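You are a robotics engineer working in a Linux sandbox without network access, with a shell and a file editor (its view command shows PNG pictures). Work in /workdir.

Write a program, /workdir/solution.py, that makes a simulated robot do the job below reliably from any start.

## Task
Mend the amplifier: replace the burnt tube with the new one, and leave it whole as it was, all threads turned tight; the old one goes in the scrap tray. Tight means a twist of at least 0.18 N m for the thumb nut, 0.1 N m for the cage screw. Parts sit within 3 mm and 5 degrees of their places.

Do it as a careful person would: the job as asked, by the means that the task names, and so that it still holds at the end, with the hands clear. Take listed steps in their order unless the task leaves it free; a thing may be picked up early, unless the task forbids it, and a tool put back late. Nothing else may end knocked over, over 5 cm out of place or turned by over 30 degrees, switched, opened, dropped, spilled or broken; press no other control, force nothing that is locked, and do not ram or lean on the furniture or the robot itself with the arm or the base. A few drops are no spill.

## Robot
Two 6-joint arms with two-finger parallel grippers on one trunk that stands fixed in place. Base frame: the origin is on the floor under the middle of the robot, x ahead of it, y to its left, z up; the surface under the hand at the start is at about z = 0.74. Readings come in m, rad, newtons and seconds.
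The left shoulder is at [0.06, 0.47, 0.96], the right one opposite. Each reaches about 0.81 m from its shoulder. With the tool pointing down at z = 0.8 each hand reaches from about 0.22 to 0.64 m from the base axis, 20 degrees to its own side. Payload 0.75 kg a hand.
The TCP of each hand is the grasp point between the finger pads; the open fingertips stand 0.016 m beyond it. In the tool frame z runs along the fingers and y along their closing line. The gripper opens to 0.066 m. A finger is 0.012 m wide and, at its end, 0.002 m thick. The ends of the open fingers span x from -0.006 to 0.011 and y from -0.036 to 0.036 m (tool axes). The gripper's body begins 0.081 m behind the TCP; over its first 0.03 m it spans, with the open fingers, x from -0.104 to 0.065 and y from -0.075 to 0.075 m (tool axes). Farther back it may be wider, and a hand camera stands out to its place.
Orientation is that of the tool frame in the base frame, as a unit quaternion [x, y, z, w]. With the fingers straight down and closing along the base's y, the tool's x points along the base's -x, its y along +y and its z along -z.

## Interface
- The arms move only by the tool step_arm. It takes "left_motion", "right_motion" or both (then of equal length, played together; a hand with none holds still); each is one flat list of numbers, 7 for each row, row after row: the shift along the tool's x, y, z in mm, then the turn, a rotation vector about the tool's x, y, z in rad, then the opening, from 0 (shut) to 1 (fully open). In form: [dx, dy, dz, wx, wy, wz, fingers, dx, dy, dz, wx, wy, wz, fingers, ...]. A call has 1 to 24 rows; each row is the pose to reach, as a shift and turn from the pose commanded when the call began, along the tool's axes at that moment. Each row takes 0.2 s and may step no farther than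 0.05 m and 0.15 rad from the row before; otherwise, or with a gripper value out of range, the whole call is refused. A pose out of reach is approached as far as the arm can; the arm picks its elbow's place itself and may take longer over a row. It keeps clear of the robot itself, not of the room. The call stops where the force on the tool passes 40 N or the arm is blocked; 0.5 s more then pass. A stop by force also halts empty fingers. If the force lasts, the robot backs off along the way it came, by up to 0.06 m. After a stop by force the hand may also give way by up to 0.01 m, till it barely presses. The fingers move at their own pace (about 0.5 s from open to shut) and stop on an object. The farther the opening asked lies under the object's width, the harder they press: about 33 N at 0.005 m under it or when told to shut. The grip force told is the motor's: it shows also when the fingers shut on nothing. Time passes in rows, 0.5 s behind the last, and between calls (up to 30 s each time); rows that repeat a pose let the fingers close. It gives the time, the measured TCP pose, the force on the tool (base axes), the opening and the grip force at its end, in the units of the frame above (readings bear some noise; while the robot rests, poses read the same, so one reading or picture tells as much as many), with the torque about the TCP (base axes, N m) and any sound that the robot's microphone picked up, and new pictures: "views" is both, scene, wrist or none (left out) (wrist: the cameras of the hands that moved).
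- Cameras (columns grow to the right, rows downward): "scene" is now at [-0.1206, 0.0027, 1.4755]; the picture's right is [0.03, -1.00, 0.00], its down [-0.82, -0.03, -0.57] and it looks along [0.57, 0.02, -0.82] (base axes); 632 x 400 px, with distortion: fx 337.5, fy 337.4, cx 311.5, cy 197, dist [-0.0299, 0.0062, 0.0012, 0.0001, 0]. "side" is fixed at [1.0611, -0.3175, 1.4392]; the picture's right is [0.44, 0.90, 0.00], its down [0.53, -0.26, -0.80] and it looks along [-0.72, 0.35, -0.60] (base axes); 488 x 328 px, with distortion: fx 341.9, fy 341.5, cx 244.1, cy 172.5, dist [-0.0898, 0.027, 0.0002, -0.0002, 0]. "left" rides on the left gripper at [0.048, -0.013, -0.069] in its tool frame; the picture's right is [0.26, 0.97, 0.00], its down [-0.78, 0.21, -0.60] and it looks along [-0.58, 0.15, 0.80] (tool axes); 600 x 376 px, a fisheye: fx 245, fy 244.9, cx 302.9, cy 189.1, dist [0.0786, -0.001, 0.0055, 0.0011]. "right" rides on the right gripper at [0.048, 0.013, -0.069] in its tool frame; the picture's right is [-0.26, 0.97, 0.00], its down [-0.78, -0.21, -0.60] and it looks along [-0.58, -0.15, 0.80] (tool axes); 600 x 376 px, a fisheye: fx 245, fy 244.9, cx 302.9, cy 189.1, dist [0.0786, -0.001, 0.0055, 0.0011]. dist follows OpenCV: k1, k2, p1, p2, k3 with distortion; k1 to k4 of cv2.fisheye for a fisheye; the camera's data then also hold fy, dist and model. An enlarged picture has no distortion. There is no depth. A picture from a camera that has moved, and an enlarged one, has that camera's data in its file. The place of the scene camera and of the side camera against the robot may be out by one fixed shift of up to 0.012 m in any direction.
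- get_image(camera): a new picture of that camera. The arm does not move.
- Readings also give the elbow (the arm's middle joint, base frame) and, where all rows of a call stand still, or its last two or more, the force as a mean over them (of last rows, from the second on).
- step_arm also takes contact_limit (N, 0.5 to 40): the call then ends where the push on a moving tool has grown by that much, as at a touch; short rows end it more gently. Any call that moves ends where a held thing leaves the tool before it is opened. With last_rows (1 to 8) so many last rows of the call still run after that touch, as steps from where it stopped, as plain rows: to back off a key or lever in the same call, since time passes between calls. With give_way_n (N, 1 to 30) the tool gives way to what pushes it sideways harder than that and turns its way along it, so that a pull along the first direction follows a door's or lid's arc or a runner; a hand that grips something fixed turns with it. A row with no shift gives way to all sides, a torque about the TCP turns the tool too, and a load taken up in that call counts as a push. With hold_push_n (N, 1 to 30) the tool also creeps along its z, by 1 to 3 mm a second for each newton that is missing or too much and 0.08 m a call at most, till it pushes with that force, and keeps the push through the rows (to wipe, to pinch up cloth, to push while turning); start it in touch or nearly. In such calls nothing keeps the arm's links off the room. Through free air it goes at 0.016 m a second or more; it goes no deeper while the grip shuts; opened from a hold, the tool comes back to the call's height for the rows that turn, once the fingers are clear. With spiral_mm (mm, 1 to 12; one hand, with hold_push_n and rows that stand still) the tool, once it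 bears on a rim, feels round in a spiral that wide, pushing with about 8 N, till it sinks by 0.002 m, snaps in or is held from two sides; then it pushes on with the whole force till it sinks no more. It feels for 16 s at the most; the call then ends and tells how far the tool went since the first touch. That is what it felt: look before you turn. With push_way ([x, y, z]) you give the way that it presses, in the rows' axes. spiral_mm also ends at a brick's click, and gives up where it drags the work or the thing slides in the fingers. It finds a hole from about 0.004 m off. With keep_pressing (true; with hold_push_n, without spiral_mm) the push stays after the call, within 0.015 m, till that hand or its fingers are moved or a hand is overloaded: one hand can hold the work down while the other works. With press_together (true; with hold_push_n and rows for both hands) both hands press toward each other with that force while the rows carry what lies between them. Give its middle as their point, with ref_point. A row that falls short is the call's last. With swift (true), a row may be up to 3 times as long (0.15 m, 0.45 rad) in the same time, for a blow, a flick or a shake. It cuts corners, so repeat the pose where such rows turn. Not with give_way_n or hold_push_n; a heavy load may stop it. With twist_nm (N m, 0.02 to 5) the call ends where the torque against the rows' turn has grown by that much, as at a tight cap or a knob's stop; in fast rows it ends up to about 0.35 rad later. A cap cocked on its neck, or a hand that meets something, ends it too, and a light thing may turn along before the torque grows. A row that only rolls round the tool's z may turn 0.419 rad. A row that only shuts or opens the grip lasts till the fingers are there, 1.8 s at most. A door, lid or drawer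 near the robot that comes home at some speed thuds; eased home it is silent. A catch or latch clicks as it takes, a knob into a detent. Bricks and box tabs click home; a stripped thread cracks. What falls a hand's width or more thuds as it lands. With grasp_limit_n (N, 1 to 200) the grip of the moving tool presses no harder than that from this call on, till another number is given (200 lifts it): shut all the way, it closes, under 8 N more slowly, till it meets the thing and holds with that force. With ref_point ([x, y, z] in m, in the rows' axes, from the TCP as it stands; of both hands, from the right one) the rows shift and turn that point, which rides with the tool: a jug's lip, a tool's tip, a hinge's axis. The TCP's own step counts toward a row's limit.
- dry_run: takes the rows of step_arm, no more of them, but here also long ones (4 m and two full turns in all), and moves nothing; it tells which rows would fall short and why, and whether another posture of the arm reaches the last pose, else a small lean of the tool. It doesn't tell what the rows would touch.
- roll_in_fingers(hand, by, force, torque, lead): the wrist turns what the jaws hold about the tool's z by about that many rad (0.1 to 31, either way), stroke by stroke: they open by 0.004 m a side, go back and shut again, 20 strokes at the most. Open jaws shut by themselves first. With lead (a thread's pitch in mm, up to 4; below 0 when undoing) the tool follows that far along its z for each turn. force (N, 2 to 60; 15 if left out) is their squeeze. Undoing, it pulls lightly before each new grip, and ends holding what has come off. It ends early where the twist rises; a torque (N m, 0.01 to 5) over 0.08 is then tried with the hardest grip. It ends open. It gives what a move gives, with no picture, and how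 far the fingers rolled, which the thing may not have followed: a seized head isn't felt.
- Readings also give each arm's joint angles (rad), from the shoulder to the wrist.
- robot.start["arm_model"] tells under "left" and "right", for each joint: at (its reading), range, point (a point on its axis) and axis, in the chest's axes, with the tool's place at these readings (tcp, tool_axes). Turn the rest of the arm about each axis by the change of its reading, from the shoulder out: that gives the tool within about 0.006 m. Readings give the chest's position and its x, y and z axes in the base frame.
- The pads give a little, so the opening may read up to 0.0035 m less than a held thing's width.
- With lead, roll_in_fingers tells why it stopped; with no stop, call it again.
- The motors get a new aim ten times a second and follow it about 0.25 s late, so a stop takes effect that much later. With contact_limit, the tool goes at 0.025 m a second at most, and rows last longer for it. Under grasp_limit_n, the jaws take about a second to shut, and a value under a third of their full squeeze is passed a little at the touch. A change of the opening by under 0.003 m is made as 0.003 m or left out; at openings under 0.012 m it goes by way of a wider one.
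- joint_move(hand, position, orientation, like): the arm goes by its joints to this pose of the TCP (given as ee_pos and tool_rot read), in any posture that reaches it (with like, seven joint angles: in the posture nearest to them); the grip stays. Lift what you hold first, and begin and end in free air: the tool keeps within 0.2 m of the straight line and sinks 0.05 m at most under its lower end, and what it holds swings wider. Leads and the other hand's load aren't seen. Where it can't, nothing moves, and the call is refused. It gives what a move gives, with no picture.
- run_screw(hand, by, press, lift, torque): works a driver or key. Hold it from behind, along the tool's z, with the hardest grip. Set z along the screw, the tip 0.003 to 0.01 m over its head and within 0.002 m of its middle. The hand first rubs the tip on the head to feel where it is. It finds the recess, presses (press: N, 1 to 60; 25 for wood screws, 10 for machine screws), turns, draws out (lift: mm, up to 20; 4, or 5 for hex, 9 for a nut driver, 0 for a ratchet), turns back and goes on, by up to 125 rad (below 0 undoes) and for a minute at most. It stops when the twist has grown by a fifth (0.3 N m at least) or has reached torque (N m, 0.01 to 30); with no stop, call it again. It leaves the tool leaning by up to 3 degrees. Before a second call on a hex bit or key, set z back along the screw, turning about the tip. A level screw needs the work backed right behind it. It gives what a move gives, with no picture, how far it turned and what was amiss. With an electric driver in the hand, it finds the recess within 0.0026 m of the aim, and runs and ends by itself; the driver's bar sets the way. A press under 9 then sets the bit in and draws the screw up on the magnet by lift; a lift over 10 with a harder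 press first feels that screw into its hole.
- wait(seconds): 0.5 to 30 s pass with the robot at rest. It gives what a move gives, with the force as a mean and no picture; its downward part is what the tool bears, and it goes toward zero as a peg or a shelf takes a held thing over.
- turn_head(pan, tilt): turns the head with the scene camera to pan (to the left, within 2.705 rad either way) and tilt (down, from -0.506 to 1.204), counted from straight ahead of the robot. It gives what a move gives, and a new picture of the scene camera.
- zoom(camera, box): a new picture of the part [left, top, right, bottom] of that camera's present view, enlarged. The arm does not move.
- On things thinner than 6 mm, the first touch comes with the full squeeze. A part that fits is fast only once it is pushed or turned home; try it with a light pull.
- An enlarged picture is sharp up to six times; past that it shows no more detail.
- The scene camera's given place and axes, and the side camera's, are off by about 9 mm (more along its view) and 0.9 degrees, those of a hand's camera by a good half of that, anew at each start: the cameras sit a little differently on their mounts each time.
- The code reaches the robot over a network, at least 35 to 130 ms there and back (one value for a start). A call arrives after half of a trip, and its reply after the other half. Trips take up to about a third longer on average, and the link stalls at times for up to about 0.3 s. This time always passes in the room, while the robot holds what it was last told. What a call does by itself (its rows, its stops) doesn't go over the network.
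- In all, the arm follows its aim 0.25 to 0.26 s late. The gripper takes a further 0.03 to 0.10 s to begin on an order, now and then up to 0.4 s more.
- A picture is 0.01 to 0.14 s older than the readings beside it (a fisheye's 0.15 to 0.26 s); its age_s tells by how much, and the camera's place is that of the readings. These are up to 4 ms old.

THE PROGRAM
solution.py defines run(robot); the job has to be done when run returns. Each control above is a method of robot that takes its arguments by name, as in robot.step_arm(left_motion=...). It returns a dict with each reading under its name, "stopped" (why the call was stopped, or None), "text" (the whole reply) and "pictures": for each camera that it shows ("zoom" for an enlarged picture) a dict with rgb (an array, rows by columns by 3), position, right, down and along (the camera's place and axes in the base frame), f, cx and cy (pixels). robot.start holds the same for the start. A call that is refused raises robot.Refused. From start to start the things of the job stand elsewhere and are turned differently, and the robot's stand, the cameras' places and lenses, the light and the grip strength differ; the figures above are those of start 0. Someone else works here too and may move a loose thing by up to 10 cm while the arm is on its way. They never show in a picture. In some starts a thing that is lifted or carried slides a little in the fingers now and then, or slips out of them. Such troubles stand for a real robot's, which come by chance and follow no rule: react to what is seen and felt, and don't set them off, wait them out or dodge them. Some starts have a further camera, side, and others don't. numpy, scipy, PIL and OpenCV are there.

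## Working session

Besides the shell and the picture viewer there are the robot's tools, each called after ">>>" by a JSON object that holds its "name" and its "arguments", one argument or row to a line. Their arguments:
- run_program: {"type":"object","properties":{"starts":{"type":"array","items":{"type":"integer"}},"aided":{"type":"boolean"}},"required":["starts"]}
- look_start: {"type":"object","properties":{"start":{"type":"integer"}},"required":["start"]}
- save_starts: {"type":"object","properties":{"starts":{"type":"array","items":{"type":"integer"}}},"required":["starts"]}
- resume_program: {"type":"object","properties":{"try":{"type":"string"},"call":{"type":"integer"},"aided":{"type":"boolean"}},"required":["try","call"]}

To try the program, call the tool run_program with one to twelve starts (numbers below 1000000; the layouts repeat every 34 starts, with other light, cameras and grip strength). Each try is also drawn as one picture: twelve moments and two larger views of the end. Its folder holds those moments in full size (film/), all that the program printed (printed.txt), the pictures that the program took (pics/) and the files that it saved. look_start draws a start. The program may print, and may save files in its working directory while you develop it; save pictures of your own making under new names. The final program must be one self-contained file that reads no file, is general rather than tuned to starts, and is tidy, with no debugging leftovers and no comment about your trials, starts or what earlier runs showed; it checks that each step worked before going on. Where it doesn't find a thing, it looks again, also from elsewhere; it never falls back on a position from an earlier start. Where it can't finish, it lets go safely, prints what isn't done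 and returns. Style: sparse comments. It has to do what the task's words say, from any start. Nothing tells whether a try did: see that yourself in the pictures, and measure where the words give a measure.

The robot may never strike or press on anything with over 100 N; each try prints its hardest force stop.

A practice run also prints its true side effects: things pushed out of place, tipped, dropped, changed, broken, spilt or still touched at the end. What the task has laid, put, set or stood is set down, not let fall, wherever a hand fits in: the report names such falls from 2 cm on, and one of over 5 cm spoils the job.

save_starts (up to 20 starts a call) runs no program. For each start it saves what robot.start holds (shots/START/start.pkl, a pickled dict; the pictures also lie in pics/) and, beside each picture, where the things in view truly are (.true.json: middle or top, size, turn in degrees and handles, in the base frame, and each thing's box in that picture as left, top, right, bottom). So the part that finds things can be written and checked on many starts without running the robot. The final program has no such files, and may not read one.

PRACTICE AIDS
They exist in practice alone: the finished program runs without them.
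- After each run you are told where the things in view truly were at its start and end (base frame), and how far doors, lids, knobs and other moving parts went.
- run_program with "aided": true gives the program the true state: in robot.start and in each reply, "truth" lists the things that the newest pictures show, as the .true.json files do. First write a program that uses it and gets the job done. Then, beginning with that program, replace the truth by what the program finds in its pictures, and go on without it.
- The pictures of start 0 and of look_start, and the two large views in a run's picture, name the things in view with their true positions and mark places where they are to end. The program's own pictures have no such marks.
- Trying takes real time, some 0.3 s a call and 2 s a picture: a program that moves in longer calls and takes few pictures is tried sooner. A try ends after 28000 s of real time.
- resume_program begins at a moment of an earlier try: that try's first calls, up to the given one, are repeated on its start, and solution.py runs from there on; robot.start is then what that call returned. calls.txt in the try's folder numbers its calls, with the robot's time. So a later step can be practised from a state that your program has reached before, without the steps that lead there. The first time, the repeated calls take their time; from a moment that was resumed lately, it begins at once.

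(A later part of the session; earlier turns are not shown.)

```bash
cd /workdir; cat src/g_job.py | head -c 29000
```

```text
# ---------------------------------------------------------------- the job

# Left-hand poses (x, y, yaw) for a look over the table; the right hand mirrors them.
SURVEY_POSES = [(0.44, 0.42, -2.2), (0.44, 0.24, -1.2), (0.30, 0.10, -2.4), (0.26, 0.12, -0.9), (0.27, 0.26, -0.3), (0.27, 0.42, 0.5)]
HIGH = 0.98
GROUND = box(shift(0, 0, TABLE), (4000, 4000, 200), (0, 0, -100))
ROBOT = box(shift(0, 0, TABLE), (310, 1200, 280), (0, 0, 0))
SCREW, GLASS, BASE = 0.011, 0.026, 0.033
END_VIEW = frame(rot(Y * 0.35) @ down(np.pi), (0.22, -0.02, 0.05))

# Where a tube changes hands, and the tool's poses on it: over its top, and across its base.
MEETING = frame(rot(-X * np.pi / 4), (0.28, 0, 1.0))
END_GRIP = frame(DOWN, Z * 0.046) @ shift(-0.003, 0, -TIP)
PADS = np.array([0.0023, 0, 0.005])
SIDE_GRIP = frame(np.c_[Z, X, Y], Z * 0.009) @ shift(*-PADS)
TUBE_POINTS = np.vstack([ring(radius, z, count=12)[:, :3] for radius, z in ((4, -14), (10, -10), (16.5, 0), (16.5, 18), (13, 61), (9, 70), (0, 74))])


class Job:
    def __init__(self, robot):
        self.cell = Cell(robot)
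        self.left, self.right = self.cell.arms
        self.views, self.amp, self.tables, self.threads, self.tight, self.grips, self.homes, self.parked = ({} for _ in range(8))
        self.leaflet = self.deck = self.burnt = self.white = self.plugged = self.part = self.holes = self.heads = self.front = None
        self.head_error = self.end_error = np.eye(4)

    # ------------------------------------------------------------ getting to know the place

    def calibrate(self):
        cell, views = self.cell, []
        for arm in cell.arms:
            cell.anchor(arm, arm.q + arm.sag(arm.q))
        for k in range(len(CALIBRATION_POSES)):
            paths = {}
            for arm, index in zip(cell.arms, (k, k - 7)):
                x, y, z, yaw, *lean = CALIBRATION_POSES[index]
                paths[arm] = arm.route(frame(down(arm.sign * yaw, (arm.sign * lean[0], lean[1], 0)), (x, arm.sign * y, z)))
            cell.play(paths, hold=3)
            for arm in cell.arms:
                if arm.adrift:
                    cell.anchor(arm, arm.q + arm.sag(arm.q))
                views.append(cell.look(arm))
        self.views = {arm: [view for view in views if view.owner is arm] for arm in cell.arms}
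        masks = {arm: own_parts(own) for arm, own in self.views.items()}
        if fit_errors(cell.arms, views, pair_up(views, [features(view, masks[view.owner]) for view in views])) < 1500:
            raise Trouble('the pictures have too little in common')

    def rest(self, arm):
        arm.travel(frame(down(-0.5 * arm.sign), (0.3, 0.38 * arm.sign, 1.06)), HIGH + 0.03)

    def survey(self, arm):
        """New pictures of a hand's side of the table."""
        self.rest(self.right if arm is self.left else self.left)
        if arm.held is None:
            arm.set_grip(OPEN)
        views = []
        for x, y, yaw in SURVEY_POSES:
            upright = down(arm.sign * yaw)
            arm.travel(arm.leaned(frame(rot(upright[:, 1] * 0.3) @ upright, (x, arm.sign * y, 1.05))), HIGH + 0.03, hold=2)
            views.append(self.cell.look(arm))
        if arm.held is None:
            self.views[arm] = views
        return views

    def find_amp(self):
        amp, merit = find_cage(self.views[self.left] + self.views[self.right], STRAP)
        if merit < 0.04:
            for arm in self.cell.arms:
                self.survey(arm)
            raise Trouble('the amplifier is not in sight')
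        for arm in self.cell.arms:
            views = facing(self.views[arm], amp[:3, 3], 6)
            self.amp[arm] = fit(cage_shape, amp, views, (6, 6, 5), (0, 0, 2), 0.7)[0] if len(views) > 1 else amp
            self.tables[arm] = Table(self.views[arm], self.amp[arm])
        self.leaflet = find_leaflet(self.views.values(), amp)
        self.note_seat()

    def look_round(self, arm, shape, guess, top, radius):
        """Find a round part from above, from sides that cancel the camera's own error."""
        point, views = apply(guess, Z * top * MM), []
        for roll in arm.three_rolls():
            hover = arm.over(point + Z * 0.022, roll)
            if views:
                arm.roll(roll, hold=1)
            elif norm((hover - arm.pose)[:2, 3]) < 0.02:
                arm.go(arm.rolled(hover, arm.q[5]))
                arm.roll(roll, hold=1)
            else:
                arm.travel(hover, HIGH, hold=2)
            views.append(self.cell.zoom(arm, point, radius + 6 * MM))
        pose, merit = sight(shape, guess, views, 6, top)
        return pose if merit > (0.36 if shape is screw_shape else 0.2) else None

    # ------------------------------------------------------------ screws

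    def thread_of(self, post):
        """Bring the better placed hand over a screw."""
        rise = self.threads[post].rise if post in self.threads else 0.0
        lean = lambda arm: norm(arm.leaned(frame(DOWN, (self.amp[arm] @ POSTS[post])[:3, 3] + TIPS))[:2, 2]) + 1e-3 * (arm.sign > 0) * (2 * post - 1)
        arm = min(self.cell.arms, key=lean)
        self.rest(self.right if arm is self.left else self.left)
        for attempt in range(5):
            arm.set_grip(0.04)
            head = self.look_round(arm, screw_shape, self.amp[arm] @ POSTS[post] @ shift(0, 0, rise), 4, 0.008)
            note('head', None if head is None else (head - self.tight.get(post, head))[:3, 3] * 1000)
            if head is not None and norm((head - self.tight.setdefault(post, head))[:2, 3]) < 1.6 * MM:
                break
            if rise < 0.005 or attempt == 4:
                raise Trouble('a cage screw does not stand in its hole')
            for roll in (-0.8, 0.8):
                self.threads[post].stand_up(roll + 0.6 * attempt - 0.9)
        thread = self.threads[post] = Thread(arm, head[:3, 3] - Z * rise, SCREW, 0.004, rise)
        thread.feel_seat()
        return thread

    def undo_screw(self, post, spare=0.4):
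        thread = self.thread_of(post)
        thread.undo(TURNS + spare - thread.rise / PITCH)
        self.check_rise(thread, screw_shape, self.tight[post], TURNS * PITCH)

    def do_screw(self, post):
        thread = self.thread_of(post)
        thread.do_up(0.1)
        self.check_rise(thread, screw_shape, self.tight[post], 0.0)

    def check_rise(self, thread, shape, tight, rise):
        """Let go of a threaded part and see that it stands so much higher than it did at first."""
        thread.arm.let_go(thread.width + 0.02, 0.03)
        now = self.look_round(thread.arm, shape, moved(tight, Z * rise), thread.height / MM, thread.width / 2 + 0.0025)
        note('rise', None if now is None else (now - tight)[:3, 3] * 1000)
        if now is None or abs((now - tight)[2, 3] - rise) > 0.003:
            thread.rise = TURNS * PITCH if now is None else float(np.clip((now - tight)[2, 3], 0, TURNS * PITCH))
            raise Trouble('a thread has not gone all the way')

    # ------------------------------------------------------------ carrying and parking

    def obstacles(self, arm, but=None):
        """Boxes round the amplifier, the leaflet, the robot's base and what is parked."""
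        parked = [b for part, pose in self.parked.items() if part is not but for b in part.boxes(pose)]
        return amp_boxes(self.amp[arm]) + self.leaflet + [ROBOT] + parked

    def parking(self, part, grips, boxes):
        """A place on bare table where the left hand can get at a part with each of some grips."""
        arm, amp = self.left, self.amp[self.left]
        shoulder, hand = arm.chain.points[1], hand_points(part.grip + 0.012)
        rim = oblong(*part.size[:2], 0, count=6)[:, :3]

        def cost(spot):
            pose, room = spot
            free = clearance(apply(pose, rim), boxes)
            return (0.3 * abs(norm((pose[:3, 3] - shoulder)[:2]) - 0.4) - 2 * min(room, part.margin) - min(free, part.distance)
                    + 0.2 * (apply(inv(amp), pose[:3, 3])[:2] + [0.15, -0.02]).clip(0).sum() + 0.01 * abs(heading(pose[:2, 0] @ amp[:2, :2])))

        def suits(tool, spare):
            return (clearance(apply(tool, hand), boxes) > spare and all(arm.reaches(moved(tool, Z * up)) for up in (0, 0.14))
                    and arm.allowed(moved(tool, -X * 0.01)))

        yaws = heading(amp[:, 0]) + np.radians([0, 22, 45, 68, 90, 112] + [-22, -45, -68] * (part is not CAGE))
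        spots = [moved(pose, Z * part.origin) for pose, _ in sorted(self.tables[arm].free_spots(*part.size[:2], yaws, 0.008), key=cost)]
        for spare in (0.015, 0.007):
            for pose in spots:
                if clearance(apply(pose, rim), boxes) > 1.3 * spare and all(suits(pose @ grip, spare) for grip in grips):
                    return pose
        raise Trouble(f'there is no room for the {part.name}')

    def come_down(self, arm, pose, clear):
        """Bring an empty hand down to a pose by way of a clear height."""
        arm.travel(arm.above(pose, clear + 0.014), HIGH)
        arm.hover(pose, clear, within=1.5 * MM)
        if arm.lower(pose, step=6 * MM) > 4 * MM:
            arm.go(arm.above(pose, clear + 0.014))
            raise Trouble('something is in the way of the fingers')

    def grasp(self, arm, pose, part, width, clear, spare=0.016, within=1.2 * MM):
        arm.set_grip(width + spare)
        self.come_down(arm, pose, clear)
        if norm(gap(arm.pose, pose)[:3] * [1, 1, 0.4]) > within:
            arm.hover(pose, within=within, upright=0.4)
        arm.set_grip(0)
        if not arm.holds(width):
            arm.let_go(width + spare, clear + 0.014)
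            raise Trouble('the fingers did not get hold')
        arm.held = inv(arm.pose) @ part
        arm.held[1, 3] = 0

    def park(self, part):
        arm, boxes = self.left, self.obstacles(self.left)
        if part is NUT and BAR not in self.homes:
            boxes += BAR.boxes(self.parking(BAR, [self.bar_grip()], boxes))
        grips = [inv(arm.held)] + [self.grips[part]] * (not self.usual(part))
        spot = self.parking(part, grips, boxes)
        pose, foot = spot @ inv(arm.held), apply(arm.held, -Z * part.origin)
        if part is CAGE:
            top = arm.raised(arm.pose, max(0, STRAP + 0.145 - arm.height()))
            arm.go(top, arm.raised(moved(top, (pose - top)[:3, 3] * [0.6, 0.6, 0]), 0), step=0.02)
        arm.travel(moved(pose, Z * 0.035), max(arm.height() - 0.004, HIGH - 0.03), step=0.02)
        arm.hover(moved(pose, Z * 0.018), point=foot, within=2 * MM)
        if arm.lower(pose, 0.004, foot) > 0.016:
            raise Trouble(f'the {part.name} does not reach the table')
        now = arm.pose @ arm.held
        self.parked[part] = flat_pose(*now[:2, 3], spot[2, 3], heading(now[:, 0]))
        arm.push(0, foot)
        arm.let_go(part.grip + 0.016)

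    def on_table(self, part):
        """Whether a part lies on the table; one that has slipped out may be back at its place instead."""
        fallen = self.cell.fallen
        if fallen is not None:
            self.parked[part] = flat_pose(*fallen[:2, 3], TABLE + part.origin, heading(fallen[:, 0]))
            try:
                self.find_part(part)
                self.cell.fallen = None
            except Trouble:
                del self.parked[part]
        return part in self.parked

    def lift(self, part):
        {CAGE: self.lift_cage, NUT: self.lift_nut, BAR: self.lift_bar}[part]()

    def take_off(self, part):
        self.part = part
        if self.left.held is None:
            if self.on_table(part):
                return
            self.lift(part)
        self.park(part)

    def obtain(self, part):
        self.part = part
        if self.left.held is None:
            (self.fetch if self.on_table(part) else self.lift)(part)

    def look_about(self, arm, point, height):
        """Wide pictures all round a spot."""
        arm.set_grip(OPEN)
        if clearance(np.r_[point[:2], STRAP][None], amp_boxes(self.amp[arm])) < 0.1:
            height = max(height, 0.945)
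        views = []
        for roll in arm.three_rolls():
            if views:
                arm.roll(roll, hold=1)
            else:
                arm.travel(arm.over(np.r_[point[:2], height], roll), HIGH, hold=2)
            views.append(self.cell.look(arm))
        return views

    def table_in(self, arm, views, z):
        return Table(views, self.amp[arm], z, self.tables[arm].tint)

    def spot_part(self, part, views):
        """Where a parked part lies in some views, or None."""
        last = self.parked[part]
        if part is CAGE:
            guesses = [find_cage(views, TABLE + part.origin, (0.1, 0.72), (-0.1, 0.8))[0]]
        else:
            table = self.table_in(self.left, views, TABLE + part.size[2] * MM)
            odd = (np.abs(table.bright) > 0.4) | (np.hypot(table.red, table.yellow) > 0.17)
            guesses = table.oblongs(odd & (self.tables[self.left].room > 0), ~odd & np.isfinite(table.red), *np.multiply(part.size[:2], 0.9))
        guesses = [last] + [moved(M, Z * (last - M)[2, 3]) for M in guesses if M is not None]
        fits = [fit(part.shape, M, views, (9, 9, 0), (0, 0, 6 * (part is not NUT)), 0.7)
                for M in guesses if clearance(M[None, :3, 3], amp_boxes(self.amp[self.left])) > 0.01]
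        pose, merit = max(fits, key=lambda found: found[1] - 0.3 * norm((found[0] - last)[:3, 3]), default=(last, 0.0))
        turn = heading(last[:, 0]) - heading(pose[:, 0])
        return pose @ frame(rot(Z * (turn if part is NUT else turn - wrap(turn, np.pi)))) if merit > part.merit else None

    def find_part(self, part):
        arm = self.left
        for _ in range(3):
            last = self.parked[part]
            pose = self.spot_part(part, self.look_about(arm, last[:3, 3], 0.98 if part is CAGE else 0.93))
            if pose is None:
                pose = self.spot_part(part, self.survey(arm))
            if pose is not None:
                self.parked[part] = pose
                if norm((pose - last)[:2, 3]) < 0.03:
                    return pose
        raise Trouble(f'the {part.name} is not in sight')

    def usual(self, part):
        """Whether the left hand holds a part about as it did when it took it off."""
        return norm(gap(inv(self.left.held), self.grips[part])[3:]) < 0.2

    def grips_on(self, part, lying):
        """Costs and poses of the left hand on a part that lies on the table."""
        hand, boxes, ways = hand_points(part.grip + 0.016), self.obstacles(self.left, part), []
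        for turn in np.arange(-np.pi, np.pi, np.pi / 8 if part is NUT else np.pi):
            for lean in (0, -0.3, 0.3, -0.6, 0.6, -0.8, 0.8):
                pose = lying @ frame(rot(Z * turn)) @ self.grips[part] @ about(TIPS / 2, Y * lean)
                pose = moved(pose, Z * max(0, TABLE + 0.002 - apply(pose, hand)[:, 2].min()))
                room = min(clearance(apply(moved(pose, Z * up), hand), boxes) for up in (0, 0.05))
                odd = lean != 0 or (abs(turn) > 0.1 and part is not NUT)
                if room > 0.004 and pose[2, 2] < -0.6:
                    ways.append((0.002 * abs(turn) + 0.004 * abs(lean) + 0.012 * odd - min(room, 0.02), pose))
        return ways

    def rakes(self, part, side):
        """Costs, first and last poses of the shut fingers for pushing a part from one of its four sides."""
        arm, lying, table = self.left, self.parked[part], self.tables[self.left]
        axes, hand, boxes = lying[:3, :3] @ rot(Z * side * np.pi / 2), hand_points(0.004), self.obstacles(arm, part)

        def stick(ahead, lean, yaw):
            tips = lying[:3, 3] + axes[:, 0] * (ahead - part.size[side % 2] * MM / 2)
            pose = frame(axes @ rot(-Y * lean) @ down(yaw), tips) @ shift(*-TIPS)
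            pose = moved(pose, Z * (TABLE + 0.002 - apply(pose, hand)[:, 2].min()))
            return 0.004 * abs(lean) - min(0.015, *(clearance(apply(moved(pose, Z * up), hand), boxes) for up in (0, 0.05))), pose

        for far in (0.03, 0.045, 0.06):
            end = moved(lying, axes[:, 0] * far)
            costs = [cost for cost, pose in self.grips_on(part, end) if arm.reaches(pose)]
            if costs and table.at(table.room, end[None, :3, 3])[0] > 0.025:
                for yaw in np.arange(4) * np.pi / 2:
                    (a, first), (b, last) = (min((stick(ahead, lean, yaw) for lean in np.arange(-0.7, 0.4, 0.1)), key=lambda way: way[0])
                                             for ahead in (-0.012, far))
                    if max(a, b) < -0.002 and arm.reaches(last):
                        yield min(costs) + a + b, first, last

    def rake(self, part):
        """Push a small part to where the fingers can get round it."""
        arm, ways = self.left, [way for side in range(4) for way in self.rakes(part, side)]
        first = self.first_possible(arm, [way[:2] for way in ways])
        if first is None:
            raise Trouble(f'the left hand cannot get at the {part.name}')
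        arm.set_grip(0.004)
        self.come_down(arm, first, 0.022)
        arm.go(next(last for _, pose, last in ways if pose is first), step=0.008, hold=1)
        arm.go(arm.above(arm.pose, 0.04))

    def fetch(self, part):
        """Take a parked part up again; if that needs another grip than the usual one, it is first moved."""
        arm = self.left
        for _ in range(4):
            found = self.find_part(part)
            pose = self.first_possible(arm, self.grips_on(part, found))
            if pose is not None:
                self.grasp(arm, pose, spun(found, pose[:3, 1]) if part is NUT else found, part.grip, 0.026 if part is CAGE else 0.018)
                del self.parked[part]
                if self.usual(part):
                    return
                self.park(part)
            elif part is not CAGE:
                self.rake(part)
        raise Trouble(f'the {part.name} cannot be taken up')

    def in_hand(self, part, guess, *ranges):
        """How the left camera sees the part that its hand holds; a wider range has to fit clearly better."""
        arm = self.left
        view = self.cell.zoom(arm, (arm.pose @ guess)[:3, 3], 0.032 if part is NUT else 0.06)
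        fits = [fit(part.shape, arm.pose @ guess, [view], *limits, 0.3) for limits in ranges]
        pose, merit = fits[int(np.argmax([merit - 0.04 * k for k, (_, merit) in enumerate(fits)]))]
        return inv(arm.pose) @ pose, merit

    def pull_off_stud(self, part, pose):
        """Lift a gripped part straight off the stud, noting how it sat; tells whether it came."""
        arm = self.left
        arm.held, start = inv(arm.pose) @ pose, arm.pose
        if self.cell.fallen is None:
            self.grips[part] = shift(*-inv(arm.held)[:2, 3], 0) @ inv(arm.held)
            self.homes[part] = pose, arm.held, *self.in_hand(part, arm.held, ((2, 2, 1), (0, 0, 2 * (part is BAR))))
        arm.go(moved(start, Z * 0.016), step=0.004, hold=1)
        if (arm.pose - start)[2, 3] < 0.006 or not arm.holds(part.grip):
            return False
        arm.go(arm.raised(start, 0.045), step=0.008)
        return True

    def put_over_stud(self, part, entry):
        """Fetch a part and bring it down over the stud, which it meets at a height."""
        arm, (home, held, first, clear) = self.left, self.homes[part]
        self.obtain(part)
        arm.held[1, 3] = held[1, 3]
        arm.travel(arm.raised(home @ inv(arm.held), 0.045), HIGH - 0.02, step=0.02, hold=1)
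        for _ in range(4):
            seen, merit = self.in_hand(part, arm.held @ inv(held) @ first, ((4, 1, 1), (0, 0, 0)), ((6, 1, 10), (0, 10, 0)))
            if merit > 0.6 * clear:
                arm.held = held @ inv(first) @ seen
            height = self.insert(arm, home @ inv(arm.held), arm.held[:3, 3], entry)
            if height < 0.003 and norm((arm.pose @ arm.held - home)[:2, 3]) < 0.007:
                return
            arm.go(arm.raised(arm.pose, 0.03), step=0.008, hold=1)
        raise Trouble(f'the {part.name} does not go over the stud')

    def insert(self, arm, pose, point, entry, depth=0.0):
        """Lower a held part past an entry, feeling round if it rests there; tells how high it has stayed."""
        arm.hover(moved(pose, Z * (entry + 0.006)), point=point, within=1.0 * MM, upright=0.25)
        first = max(entry - 0.008, depth)
        if arm.lower(moved(pose, Z * first), 0.002, point) + first < entry - 0.004:
            return arm.lower(moved(pose, Z * depth), 0.004, point) + depth
        arm.feel_in()
        return arm.height(point) - apply(pose, point)[2]

    # ------------------------------------------------------------ the cage

    def front_view(self, cage):
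        corners = apply(self.head_error @ cage, [(x, y, z) for x in (-0.126, 0.126) for y, z in ((-0.051, -0.124), (-0.051, 0), (0.03, 0))])
        return self.cell.zoom(None, corners, 0.04 if self.holes is None else 0.025).without(self.head_error)

    def end_view(self, cage):
        arm = self.right
        pose = arm.leaned(self.amp[arm] @ END_VIEW, 0.5)
        if norm((pose - arm.pose)[:3, 3]) > 0.04:
            arm.set_grip(OPEN)
            arm.travel(pose, HIGH + 0.03, hold=2)
        corners = apply(cage, [(x, y, z) for y in (-0.051, 0.051) for x, z in ((0.126, -0.124), (0.126, 0), (-0.126, 0))])
        return self.cell.zoom(arm, corners, 0.02).without(self.end_error)

    def note_seat(self):
        """Learn where the head's and the right hand's camera see the seated cage and its screws."""
        amp = self.amp[self.left]
        self.rest(self.left)
        view = self.end_view(amp)
        cage = fit(cage_frame_shape, self.amp[self.right], [view], (7, 7, 7), (2, 1, 2), 0.6)[0]
        self.end_error = fit(cage_face_shape, cage, [view], (2, 2, 2), (1, 1, 1), 0.3)[0] @ inv(amp)
        self.rest(self.right)
        for _ in range(2):
            view = self.front_view(amp)
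            cage = seated_cage(view)
            if cage is None:
                self.cell.turn_head(0.05, -0.04)
                raise Trouble('the head camera does not make out the cage')
            note('seat', screw_heads(cage, view)[1], gap(amp, cage) * 1000)
            self.head_error, self.holes = self.head_error @ cage @ inv(amp), apply(amp @ inv(cage), screw_heads(cage, view)[0])

    def see_cage(self, closely=True):
        """Correct the held cage's place in the fingers from its front and, for depth, from its end."""
        arm = self.left
        cage = arm.pose @ arm.held
        views = ([self.end_view(cage)] if closely else []) + [self.front_view(cage)]
        cage, merit = held_cage(cage, views[-1])
        if closely:
            cage = fit(cage_frame_shape, cage, views, (2, 7, 7), (2.5, 1, 1.5), 0.6)[0]
            cage = fit(cage_face_shape, cage, views, (2, 2, 2), (1, 1, 1), 0.3)[0]
        if merit > 0.95:
            arm.held = inv(arm.pose) @ cage
        self.front, self.heads = views[-1], screw_heads(arm.pose @ arm.held, views[-1])[0]
        note('heads', round(merit, 2), ((self.heads - self.holes) @ self.amp[arm][:3, :3] * 1000).round(1).tolist(), np.degrees(gap(cage, self.amp[arm])[3:]).round(1))
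        return arm.pose @ arm.held

    def lift_cage(self):
        arm, amp = self.left, self.amp[self.left]
        self.rest(self.right)
        grips = [shift(0, 0, 0.022) @ frame(rot(-Y * lean) @ DOWN) for lean in np.arange(0, 0.85, 0.02)]
        self.grips[CAGE] = next((g for g in grips if arm.bend(moved(amp @ g, Z * 0.145)) > 0.75), grips[-1])
        self.grasp(arm, amp @ self.grips[CAGE], amp, CAGE.grip, 0.026, 0.024, 2 * MM)
        seated, arm.load = arm.pose, Z * 3.0
        arm.go(moved(seated, Z * 0.018), step=0.004, hold=1)
        rises = apply(self.see_cage(False), [post[:3, 3] for post in POSTS])[:, 2] - amp[2, 3]
        note('rises', rises * 1000)
        if rises.min() < 0.009:
            arm.go(seated, step=0.004)
            arm.let_go(CAGE.grip + 0.02)
            for post in np.flatnonzero(rises < 0.009):
                self.undo_screw(post, 1.0)
            raise Trouble('the cage was held down')
        arm.go(*[moved(seated, Z * up - 0.004 * amp[:3, 1]) for up in (0.04, 0.145)], step=0.012)

    def screws_enter(self, goal):
        """Lower the cage till its screws' tips are in the posts; if one misses and tips over, lift it off again."""
        arm, hanging = self.left, [(self.front, head) for head in self.heads]
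        for up in (0.009, 0.0075, 0.006, 0.0045, 0.002):
            arm.lower(moved(goal, Z * up), point=arm.held[:3, 3])
            self.see_cage()
            note('tipped', [tipped(before, (self.front, head)) for before, head in zip(hanging, self.heads)])
            if any(tipped(before, (self.front, head)) for before, head in zip(hanging, self.heads)):
                break
            if (self.heads - self.holes)[:, 2].max() < 0.0075:
                return True
        arm.go(moved(arm.pose, Z * 0.012), step=0.004)
        self.see_cage()
        # A screw that has caught in its thread holds the cage down.
        return (self.heads - self.holes)[:, 2].min() < 0.008

    def line_up_cage(self):
        """Lower the cage in steps till its screws have entered their posts; tells the hand's pose at the seat."""
        arm, amp = self.left, self.amp[self.left]
        self.see_cage()
        goal = amp @ inv(arm.held)
        for attempt in range(12):
            arm.hover(moved(goal, Z * 0.022), point=arm.held[:3, 3], within=1.0 * MM, upright=0.25)
            for up, within in ((0.017, 2.0), (0.0125, 1.0)):
                arm.lower(moved(goal, Z * up), point=arm.held[:3, 3])
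                tilt = gap(self.see_cage(), amp)[3:5]
                off = self.holes - self.heads
                if off[:, 2].max() > -0.0065:
                    return goal
                if max(norm(off[:, :2]).max(), 0.11 * norm(tilt)) > (within + 0.1 * attempt) * MM:
                    yaw = (off[1] - off[0]) @ amp[:3, 1] / (2 * SCREW_SPAN)
                    goal = nudged(goal @ arm.held, 0.7 * np.r_[off.mean(0) + Z * up, tilt, yaw]) @ inv(arm.held)
                    break
            else:
                if self.screws_enter(goal):
                    break
        return goal

    def cage_on(self):
        arm, amp = self.left, self.amp[self.left]
        self.rest(self.right)
        self.obtain(CAGE)
        over = lambda up: amp @ shift(0, -0.0045, up) @ inv(arm.held)
        arm.load, top = Z * 3.0, over(0.145)
        arm.go(arm.raised(arm.pose, (top - arm.pose)[2, 3]), step=0.02)
        arm.go(arm.raised(moved(top, (arm.pose - top)[:3, 3] * [0.4, 0.4, 0]), 0), top, step=0.02, hold=2)
        self.see_cage(False)
        arm.bias = np.zeros(3)
        arm.go(over(0.145), over(0.035), step=0.012, hold=2)
        goal = self.line_up_cage()
        for attempt in range(6):
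            if attempt % 3 == 2:
                arm.feel_in()
            else:
                arm.lower(goal, 0.004, arm.held[:3, 3])
            if (self.see_cage() - amp)[2, 3] < 0.003:
                arm.let_go(CAGE.grip + 0.02)
                return self.rest(self.right)
            if attempt % 3 != 1:
                arm.go(amp @ shift(0, 0, 0.008) @ inv(arm.held), step=0.003, hold=1)
                goal = amp @ inv(arm.held)
        raise Trouble('the cage does not go down on its pins')

    # ------------------------------------------------------------ the nut and the bar

    def lift_nut(self):
        arm, amp = self.left, self.amp[self.left]
        arm.set_grip(0.045)
        rise = self.threads[NUT].rise if NUT in self.threads else 0.0
        nut = self.look_round(arm, nut_shape, amp @ STUD @ shift(0, 0, rise), 16, 0.016)
        if nut is None:
            raise Trouble('the thumb nut is not in sight')
        self.deck = moved(amp, (self.tight.setdefault(NUT, nut) - amp @ STUD)[:3, 3] * [1, 1, 0])
        thread = self.threads[NUT] = Thread(arm, (self.deck @ STUD)[:3, 3], NUT.grip, 0.016, rise)
        arm.set_grip(thread.opening)
        arm.hover(thread.pose(arm.q[5], 0.02 + rise), within=1.5 * MM)
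        thread.undo(TURNS + 0.3 - rise / PITCH)
        for _ in range(4):
            thread.take(0.0, 0.003)
            if self.pull_off_stud(NUT, flat_pose(*thread.seat + Z * thread.rise, heading(-arm.pose[:, 0]))):
                return
            thread.undo(1)
        raise Trouble('the thumb nut does not come off')

    def nut_on(self):
        self.put_over_stud(NUT, 0.008)
        self.left.set_grip(self.threads[NUT].opening)

    def do_nut(self):
        arm, thread = self.left, self.threads[NUT]
        arm.set_grip(thread.opening)
        if arm.height() > thread.seat[2] + 0.02:
            arm.travel(thread.pose(0, 0.03), HIGH)
        thread.do_up(0.2)
        self.check_rise(thread, nut_shape, self.tight[NUT], 0.0)

    def bar_grip(self):
        grips = [shift(0, 0, -0.010) @ frame(rot(-Y * lean) @ DOWN) @ shift(-2 * MM, 0, -TIP) for lean in np.arange(0, 0.6, 0.02)]
        return next((g for g in grips 
```

```bash
cd /workdir; cat src/g_job.py | tail -c +28900; cat src/h_run.py
```

```text
@ shift(-2 * MM, 0, -TIP) for lean in np.arange(0, 0.6, 0.02)]
        return next((g for g in grips if self.left.bend(moved(self.deck @ STUD @ g, Z * 0.045)) > 0.5), grips[-1])

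    def lift_bar(self):
        arm, bar = self.left, self.deck @ STUD
        self.grasp(arm, bar @ self.bar_grip(), bar, BAR.grip, 0.014, 0.012)
        if not self.pull_off_stud(BAR, bar):
            arm.let_go(BAR.grip + 0.012)
            raise Trouble('the retainer bar does not come off')

    def bar_on(self):
        self.put_over_stud(BAR, 0.017)
        self.left.let_go(BAR.grip + 0.012)

    # ------------------------------------------------------------ the tubes

    def tube_tops(self):
        """How light it is at the top of each socket's tube."""
        views = self.look_about(self.left, (self.deck @ STUD)[:3, 3], 0.945)
        cap = np.vstack([ring(13 * np.sin(a), 61 + 13 * np.cos(a))[:, :3] for a in (0.2, 0.4, 0.6)])
        return [np.median([view.sample(view.grey, view.project(apply(self.deck @ socket, cap))) for view in views]) for socket in SOCKETS]

    def find_burnt(self):
        """The burnt tube is the one whose mirror top has gone white."""
        light = self.tube_tops()
        note('light', light)
        self.burnt, self.white, self.part = int(np.argmax(light)), max(light), None

    def seat_room(self, grip):
        """The room round the left hand at a pose on the socket's tube; none if it cannot get there."""
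        socket = self.deck @ SOCKETS[self.burnt]
        others = amp_boxes(self.deck) + [box(self.deck @ SOCKETS[1 - self.burnt], (28, 28, 76), (0, 0, 38))]
        pose = socket @ grip
        return clearance(apply(pose, hand_points(GLASS + 0.012)), others) * all(self.left.reaches(moved(pose, Z * up), 0.15) for up in (0, 0.05))

    def seat_grip(self):
        return max((frame(rot(Z * turn)) @ END_GRIP for turn in np.arange(0, 2 * np.pi, np.pi / 8)), key=self.seat_room)

    def pull_tube(self):
        arm, socket = self.left, self.deck @ SOCKETS[self.burnt]
        self.grasp(arm, socket @ self.seat_grip(), socket, GLASS, 0.034, 0.012)
        start = arm.pose
        for force in (8, 14, 20, 26, 32):
            arm.push(-force, hold=1)
            if (arm.pose - start)[2, 3] > 0.005:
                break
        else:
            arm.push(0)
            arm.let_go(GLASS + 0.012)
            raise Trouble('the tube does not come out')
        self.plugged = False
        arm.go(arm.raised(start, 0.06), step=0.012)

    def present(self, arm):
        """Carry the held tube to where it changes hands."""
        pose = MEETING @ inv(spun(arm.held, -X if arm is self.left else Z))
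        arm.travel(pose, 1.02, step=0.02, hold=1)

    def see_tube(self, shape, guess, views, shifts, turns, grain=0.3):
        """A fit whose y is toward the first camera; the tube keeps the roll of the guess."""
        start = spun(guess, views[0].eye - guess[:3, 3])
        # The discs inside the glass look like the rim of the base, so the search sets out from several heights.
        fits = [fit(shape, start @ shift(0, 0, up * MM), views, (*shifts[:2], 3), turns, grain) for up in np.arange(2 - shifts[2], shifts[2], 4)]
        pose, merit = max(fits, key=lambda found: found[1] - 4 * abs((inv(start) @ found[0])[1, 3]))
        return spun(pose, guess[:3, 1]), merit

    def side_view(self, tube):
        return self.cell.zoom(self.right, apply(tube, Z * 0.016), 0.05)

    def take_by_base(self):
        """The right hand takes hold of the tube that the left one presents."""
        arm, giver = self.right, self.left
        tube, views = giver.pose @ giver.held, []
        grip = lambda back: spun(tube, MEETING[:3, 1]) @ SIDE_GRIP @ shift(0, 0, -back)
        arm.set_grip(OPEN)
        for back, reach in ((0.075, 14), (0.04, 4)):
            arm.travel(grip(back), 1.03 if norm((grip(back) - arm.pose)[:3, 3]) > 0.08 else 0, hold=2)
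            views.append(self.side_view(tube))
            tube, merit = self.see_tube(tube_foot_shape, tube, views[::-1], (reach, reach / 2, reach), (0, reach / 2, 0))
        if merit < 0.25:
            raise Trouble('the tube is not in the left hand')
        arm.go(grip(0), step=0.015)
        arm.hover(grip(0), within=1.2 * MM)
        arm.set_grip(0)
        if not arm.holds(BASE):
            raise Trouble('the right hand did not get hold')
        arm.held = inv(arm.pose) @ tube
        arm.held[1, 3] = 0

    def withdraw(self, arm, back=0.05):
        arm.set_grip(OPEN)
        arm.go(arm.pose @ shift(0, 0, -back), step=0.015, hold=1)

    def hand_to_right(self):
        self.present(self.left)
        self.take_by_base()
        self.withdraw(self.left)
        self.rest(self.left)

    def bring_down(self, spots, boxes, width):
        """Lower the right hand's tube till it lies at one of some level poses."""
        arm, hand, ways = self.right, hand_points(width + 0.01), []
        held = spun(arm.held, Z) @ shift(0, 0, 0.03)
        for spot in spots:
            for pitch in np.radians([0, -12, 12, -24, 24]):
                for roll in np.radians(range(-45, 46, 15)):
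                    pose = spot @ frame(rot(Y * (1.62 + pitch)) @ rot(Z * (roll - np.pi / 2))) @ inv(held)
                    points = apply(pose, np.vstack([apply(arm.held, TUBE_POINTS), hand]))
                    up = spot[2, 3] - points[:, 2].min()
                    ways.append((up + 0.004 * abs(roll) - 2 * min(clearance(points + Z * up, boxes), 0.01), moved(pose, Z * up)))
        pose = self.first_possible(arm, ways)
        if pose is None:
            raise Trouble('the right hand cannot lay the tube there')
        arm.travel(arm.raised(pose, 0.05), HIGH, step=0.02)
        arm.hover(moved(pose, Z * 0.036), within=2.5 * MM)
        if arm.lower(pose, 0.003) > 0.012:
            arm.go(arm.raised(pose, 0.06))
            raise Trouble('something is in the way of the tube')

    def lay_down(self, width):
        """Lay the right hand's tube on bare table."""
        arm = self.right
        spots = sorted(self.tables[arm].free_spots(90, 60, np.arange(8) * np.pi / 4, 0.02),
                       key=lambda spot: 0.3 * norm(spot[0][:2, 3] - (0.36, -0.34)) - min(spot[1], 0.05))
        self.bring_down([spot for spot, _ in spots[:24]], self.obstacles(arm), width)
        arm.let_go(width + 0.01, 0.05)

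    def first_possible(self, arm, ways):
        """Of some costs and poses near the table, the cheapest pose that the hand can take, or None."""
        asked = 0
        for _, pose in sorted(ways, key=lambda way: way[0]):
            if asked < 60 and all(arm.reaches(moved(pose, Z * up)) for up in (0, 0.05)):
                asked += 1
                if arm.allowed(pose):
                    return pose
        return None

    def locate_tray(self):
        """The tray as it stands now, seen past the tube in the right hand."""
        arm = self.right
        see = lambda views: find_tray(self.table_in(arm, views, TABLE + 0.032), views)
        tray, merit = see(self.views[arm])
        if merit > 0.35:
            yaw = heading(tray[:3, 3] - arm.chain.points[1]) - np.pi / 2
            arm.travel(arm.leaned(frame(down(yaw), tray[:3, 3] + Z * 0.21) @ shift(0.01, -0.14, 0)), HIGH, hold=2)
            tray, merit = see([self.cell.look(arm)])
        if merit < 0.45:
            tray, merit = see(self.survey(arm))
        if merit < 0.35:
            raise Trouble('the scrap tray is not in sight')
        return tray

    def scrap_tube(self):
        arm, tray = self.right, self.locate_tray()
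        rim = [box(tray, size, np.multiply(middle, (s, s, 1))) for s in (1, -1) for size, middle in (((6, 140, 32), (52, 0, -16)), ((110, 6, 32), (0, 67, -16)))]
        spots = [tray @ flat_pose(0, y, -0.028, yaw) for yaw in np.arange(12) * np.pi / 6 for y in (0, 0.014, -0.014)]
        self.bring_down(spots, rim + self.obstacles(arm), BASE)
        view = self.cell.look(arm)
        floor = apply(tray, np.mgrid[-0.046:0.047:0.004, -0.062:0.063:0.004, -0.028:-0.027].reshape(3, -1).T)
        uv = view.project(floor[view.inside(view.project(floor)) & ~view.hides(floor)])
        _, green, blue = np.log(view.sample(view.rgb, uv) + 14.0).T
        note('yellow', len(uv), np.percentile(green - blue - self.tables[arm].tint[1], [10, 30, 50, 90]))
        if np.mean(green - blue - self.tables[arm].tint[1] > 0.25) < 0.7:
            arm.go(arm.raised(arm.pose, 0.06))
            raise Trouble('the scrap tray is not under the tube')
        arm.let_go(BASE + 0.01, 0.05)

    def locate_tube(self, views, skip):
        """A loose tube, checked by a close look, and a map of the table round it; skip tells where not to look in a map."""
        arm, refuted = self.right, []
        xy = self.tables[arm].xy
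        for attempt in range(8):
            allowed = np.all([norm(xy - arm.chain.points[1, :2]) < 0.68] + [norm(xy - spot) > 0.03 for spot in refuted], 0)
            table = self.table_in(arm, views, TABLE + 0.015)
            guess = find_tube(table, views, allowed & ~skip(table))[0]
            for _ in range(2 * (guess is not None)):
                spot = apply(guess, Z * 0.03)
                close = self.look_about(arm, spot, 0.93)
                table = self.table_in(arm, close, TABLE + 0.015)
                guess, merit = find_tube(table, close, allowed & ~skip(table) & (norm(xy - spot[:2]) < 0.14))
                note('close', merit)
                if guess is None:
                    break
                if norm((apply(guess, Z * 0.03) - spot)[:2]) < 0.04:
                    sharp = [self.cell.zoom(arm, apply(guess, Z * 0.03), 0.055)]
                    if fit(tube_shape, guess, sharp, (2, 2, 2), (2, 2, 0), 0.3)[1] > 0.36:
                        return guess, table
                    refuted.append(spot[:2])
                    break
            if attempt % 2:
                views, refuted = self.survey(arm), refuted if attempt < 5 else []
        raise Trouble('the tube is not in sight')

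    def tube_grips(self, tube, table):
        """Costs and poses of the right hand on a loose tube: across its base, or else on its glass."""
        axis = apply(tube, np.outer(np.linspace(-0.01, 0.07, 17), Z))[:, :2]
        apart = norm(table.xy[:, :, None] - axis).min(-1)
        tall = (table.yellow > 0.4) | (table.red > 0.3) | ((table.bright < -0.45) & (table.red + table.yellow < -0.1) & (apart > 0.028))
        heights = TABLE + ndimage.maximum_filter(np.maximum(0.02 * (table.yellow > 0.08), 0.033 * tall) * ~table.amp, 2)
        boxes, ways = self.obstacles(self.right), []
        other = apply(END_GRIP, hand_points(0.045))
        for site, width, extra in ((0.0, BASE, 0.0), (0.034, GLASS, 0.012)):
            hand = hand_points(width + 0.012)
            for pitch in np.radians([0, -15, 15, -30, 30, -50]):
                for flip in (0, np.pi):
                    grip = shift(0, 0, site) @ SIDE_GRIP @ about(PADS, Y * pitch) @ about(PADS, Z * flip)
                    if not site and norm(apply(grip, hand)[:, None] - apply(frame(rot(Z * np.pi / 2)), other)).min() < 0.015:
                        continue
                    for roll in np.radians(range(-180, 180, 12)):
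                        for back in (0, 0.004, 0.007):
                            pose = spun(tube, -Z) @ frame(rot(Z * roll)) @ grip @ shift(0, 0, -back)
                            if pose[2, 2] < -0.62:
                                points = apply(pose, hand)
                                crowding = max(0, (table.at(heights, points) - points[:, 2]).max() + 0.002) + max(0, 0.01 - clearance(points, boxes))
                                ways.append((3 * crowding + extra + 0.3 * back + 0.006 * norm(pose[:2, 2]) + 0.0003 * flip, pose))
        return ways

    def take_up(self, tube, table):
        """Lift a loose tube with the right hand; tells whether that holds it by its base."""
        arm = self.right
        pose = self.first_possible(arm, self.tube_grips(tube, table))
        if pose is None:
            raise Trouble('the right hand cannot get at the tube')
        width = BASE if apply(inv(tube) @ pose, PADS)[2] < 0.025 else GLASS
        note('grip', width, np.degrees(pose[:2, 2]).round(1), (inv(tube) @ pose)[:3].round(3).tolist())
        self.grasp(arm, pose, tube, width, 0.034, 0.012, 1.5 * MM)
        arm.go(moved(arm.pose, Z * 0.03), step=0.008, hold=1)
        return width == BASE

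    def last_views(self):
        """Pictures in which to look for a loose tube first."""
        self.rest(self.left)
        return self.views[self.right] if self.cell.fallen is None else self.look_about(self.right, self.cell.fallen[:3, 3], 0.96)

    def pick_tube(self):
        """Get the new tube into the right hand, by its base."""
        views = self.last_views()
        for _ in range(3):
            if self.take_up(*self.locate_tube(views, lambda table: table.tray)):
                return
            self.lay_down(GLASS)
            views = self.look_about(self.right, self.right.pose[:3, 3], 0.95)
        raise Trouble('the base of the new tube is out of reach')

    def take_by_top(self, grip=None):
        """The left hand takes hold of the tube that the right one presents."""
        arm, giver = self.left, self.right
        tube, views = giver.pose @ giver.held, []
        arm.set_grip(OPEN)
        away = spun(tube, MEETING[:3, 0]) @ END_GRIP @ shift(0, 0, -0.045)
        if norm((arm.pose - away)[:3, 3]) > 0.06:
            arm.travel(away, 1.05)
        else:
            arm.go(arm.rolled(away, arm.q[5]))
        for roll in arm.three_rolls():
            arm.roll(roll, hold=1)
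            views.append(self.cell.zoom(arm, apply(tube, Z * 0.04), 0.045))
        tube, merit = self.see_tube(tube_shape, tube, views, (10, 10, 10), (8, 8, 0), 0.5)
        if merit < 0.35:
            raise Trouble('the tube is not in the right hand')
        pose = arm.rolled(tube @ END_GRIP @ shift(0.003, 0, 0), arm.q[5]) @ shift(-0.003, 0, 0) if grip is None else tube @ grip
        arm.roll(arm.need(pose)[5])
        arm.go(pose, step=0.015)
        arm.hover(pose, within=1.0 * MM)
        arm.set_grip(0)
        if not arm.holds(GLASS):
            raise Trouble('the left hand did not get hold')
        arm.held = inv(arm.pose) @ tube

    def inspect_tube(self):
        """Turn the left hand's tube before the right camera to learn how it sits and where its key line is."""
        arm, rows, misses, line = self.left, [], [], np.zeros(180)
        outward = ring(1 / MM, 0, count=180)[:, :3]
        wall = 0.0167 * outward + Z * np.linspace(0.0025, 0.0145, 9)[:, None, None]
        for roll in np.linspace(2.62, -2.62, 6) * (1 if arm.q[5] > 0 else -1):
            arm.roll(roll, hold=2)
            guess = arm.pose @ arm.held
            view = self.side_view(guess)
            tube, merit = self.see_tube(tube_foot_shape, guess, [view], (8, 4, 12), (0, 8, 0))
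            if merit > 0.3:
                local, front = inv(guess) @ tube, unit(apply(inv(tube), view.eye) * [1, 1, 0])
                across = np.cross(Z, front)
                rows.append([*across[:2], 1])
                misses.append([local[:3, 3] @ across, local[:3, 2] @ across, local[2, 3]])
                strip = np.log(view.sample(view.grey, view.project(apply(tube, wall))) + 14)
                lighter = np.sort(strip - np.maximum(np.roll(strip, 8, 1), np.roll(strip, -8, 1)), 0)[1]
                line += (lighter - 0.35).clip(0) * (outward @ front - 0.45).clip(0)
        if len(rows) < 5 or not line.any():
            raise Trouble('the key line of the tube is not in sight')
        offset, slant, _ = np.linalg.lstsq(rows, misses, rcond=None)[0].T
        note('misses', (np.array(misses) * 1000).round(1).tolist(), offset * 1000, np.degrees(slant), line.argmax() * 2, line[line > 0])
        key = (line * (outward @ outward[line.argmax()] > 0.96)) @ outward
        arm.held = arm.held @ spun(frame(rot(swing(Z, [*slant[:2], 1])), (*offset[:2], np.median(misses, 0)[2])), -key)

    def hand_to_left(self):
        """Get the new tube into the left hand so that it can be plugged in."""
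        self.present(self.right)
        grip = None
        for _ in range(4):
            self.take_by_top(grip)
            self.withdraw(self.right, 0.045)
            self.inspect_tube()
            held = self.left.held
            note('room', self.seat_room(inv(held)), np.degrees(norm(held[:2, 2])), apply(held, Z * 0.048))
            if self.seat_room(inv(held)) > 0.005 and norm(held[:2, 2]) < 0.06 and norm(apply(held, Z * 0.048) - (0.003, 0, 0.014)) < 0.007:
                return
            grip = self.seat_grip()
            self.left.roll(self.left.need(spun(self.left.pose, MEETING[:3, 0]))[5])
            self.take_by_base()
            self.withdraw(self.left, 0.045)
        raise Trouble('the new tube does not sit well in the fingers')

    def plug_tube(self):
        """Push the left hand's tube into the socket; tells whether it snapped home."""
        arm, socket = self.left, self.deck @ SOCKETS[self.burnt]
        pose, foot = socket @ inv(arm.held), arm.held[:3, 3]
        self.rest(self.right)
        arm.travel(moved(pose, Z * 0.05), HIGH, step=0.02)
        self.cell.snapped = False
        if self.insert(arm, pose, foot, 0.014) < 0.0085:
            for force in (9, 12, 15, 18, 21):
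                if not (self.cell.snapped or self.cell.cut):
                    arm.push(force, foot, hold=1)
        self.plugged = self.cell.snapped
        if self.plugged:
            arm.push(0, foot)
            arm.let_go(GLASS + 0.012, 0.06)
        else:
            arm.go(moved(pose, Z * 0.05), step=0.008)
        return self.plugged

    def key_turn(self):
        """How far the head camera sees the plugged tube turned from the socket's mark."""
        socket = self.head_error @ self.deck @ SOCKETS[self.burnt]
        for _ in range(2):
            seen, merit = fit(tube_key_shape, socket, [self.cell.zoom(None, apply(socket, Z * 0.01), 0.05)], (6, 6, 0), (0, 0, 12), 0.25)
            if merit > 0.6:
                break
            self.rest(self.left)
        note('key', np.degrees(gap(socket, seen)[5]), merit)
        return gap(socket, seen)[5] * (merit > 0.45)

    def scrap_burnt(self):
        arm = self.right
        if arm.held is None and self.left.held is None:
            if self.cell.fallen is None or self.tube_tops()[self.burnt] > 0.8 * self.white:
                self.pull_tube()
            else:
                views = self.views[arm]
                new = find_tube(self.table_in(arm, views, TABLE + 0.015), views, True)[0]
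                tube, table = self.locate_tube(self.last_views(), lambda table: norm(table.xy - apply(new, Z * 0.03)[:2]) < 0.025)
                if table.at(table.tray * 1.0, apply(tube, Z * 0.03)[None])[0] > 0.5:
                    return
                self.take_up(tube, table)
        if self.left.held is not None:
            self.hand_to_right()
        self.scrap_tube()

    def fit_new(self):
        if not self.plugged:
            if self.left.held is not None:
                self.hand_to_right()
            if self.right.held is None:
                self.pick_tube()
            self.hand_to_left()
        for _ in range(3):
            if not (self.plugged or self.plug_tube() or self.plug_tube()):
                break
            turn = self.key_turn()
            if abs(turn) < np.radians(2.8):
                return
            self.pull_tube()
            self.left.held = self.left.held @ frame(rot(Z * turn))
        raise Trouble('the new tube does not go into its socket the right way')

    # ------------------------------------------------------------ the whole job

    def steps(self):
        return [('calibrate the arms', self.calibrate), ('find the amplifier', self.find_amp),
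                ('undo the left cage screw', partial(self.undo_screw, 0)), ('undo the right cage screw', partial(self.undo_screw, 1)),
                *[(f'take the {part.name} off', partial(self.take_off, part)) for part in (CAGE, NUT, BAR)],
                ('tell which tube is burnt', self.find_burnt), ('put the burnt tube in the scrap tray', self.scrap_burnt),
                ('plug the new tube in', self.fit_new), ('put the retainer bar back', self.bar_on),
                ('put the thumb nut back', self.nut_on), ('tighten the thumb nut', self.do_nut), ('put the cage back', self.cage_on),
                ('tighten the left cage screw', partial(self.do_screw, 0)), ('tighten the right cage screw', partial(self.do_screw, 1))]

    def attempt(self, text, step, tries=5):
        self.cell.fallen = None
        for again in range(tries):
            try:
                if again:
                    self.back_off()
                step()
                return True
            except Exception as trouble:
                print(f'{text}: {trouble}')
                note('TROUBLE', trouble)
        return False

    def back_off(self):
        """Draw empty hands back along their fingers, and lift what the others hold unless it is stuck."""
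        for arm in sorted(self.cell.arms, key=lambda arm: arm.held is not None):
            if arm.held is not None and arm.height() < HIGH:
                start = arm.height()
                self.cell.play({arm: arm.route(arm.raised(arm.pose, 0.04), step=0.008)})
                if self.cell.cut and arm.height() < start + 0.01:
                    arm.held = None
            if arm.held is None and arm.height() < 1.04:
                arm.set_grip(max(arm.width + 0.012, 0.03))
                arm.go(arm.leaned(arm.pose @ shift(0, 0, -0.04), 0.22), step=0.012)

    def empty_hands(self):
        if self.left.held is not None:
            self.park(self.part) if self.part else self.hand_to_right()
        if self.right.held is not None:
            self.lay_down(BASE)

    def clear_hands(self):
        for arm in self.cell.arms:
            self.rest(arm)


def run(robot):
    job = Job(robot)
    steps = job.steps()
    while steps and job.attempt(*steps[0]):
        steps.pop(0)
    if steps:
        job.attempt('draw back', job.back_off, 1)
        job.attempt('set down what the hands hold', job.empty_hands)
    job.attempt('clear the hands', job.clear_hands)
    print('Not done: ' + '; '.join(text for text, _ in steps) if steps else 'The amplifier is mended.')
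```

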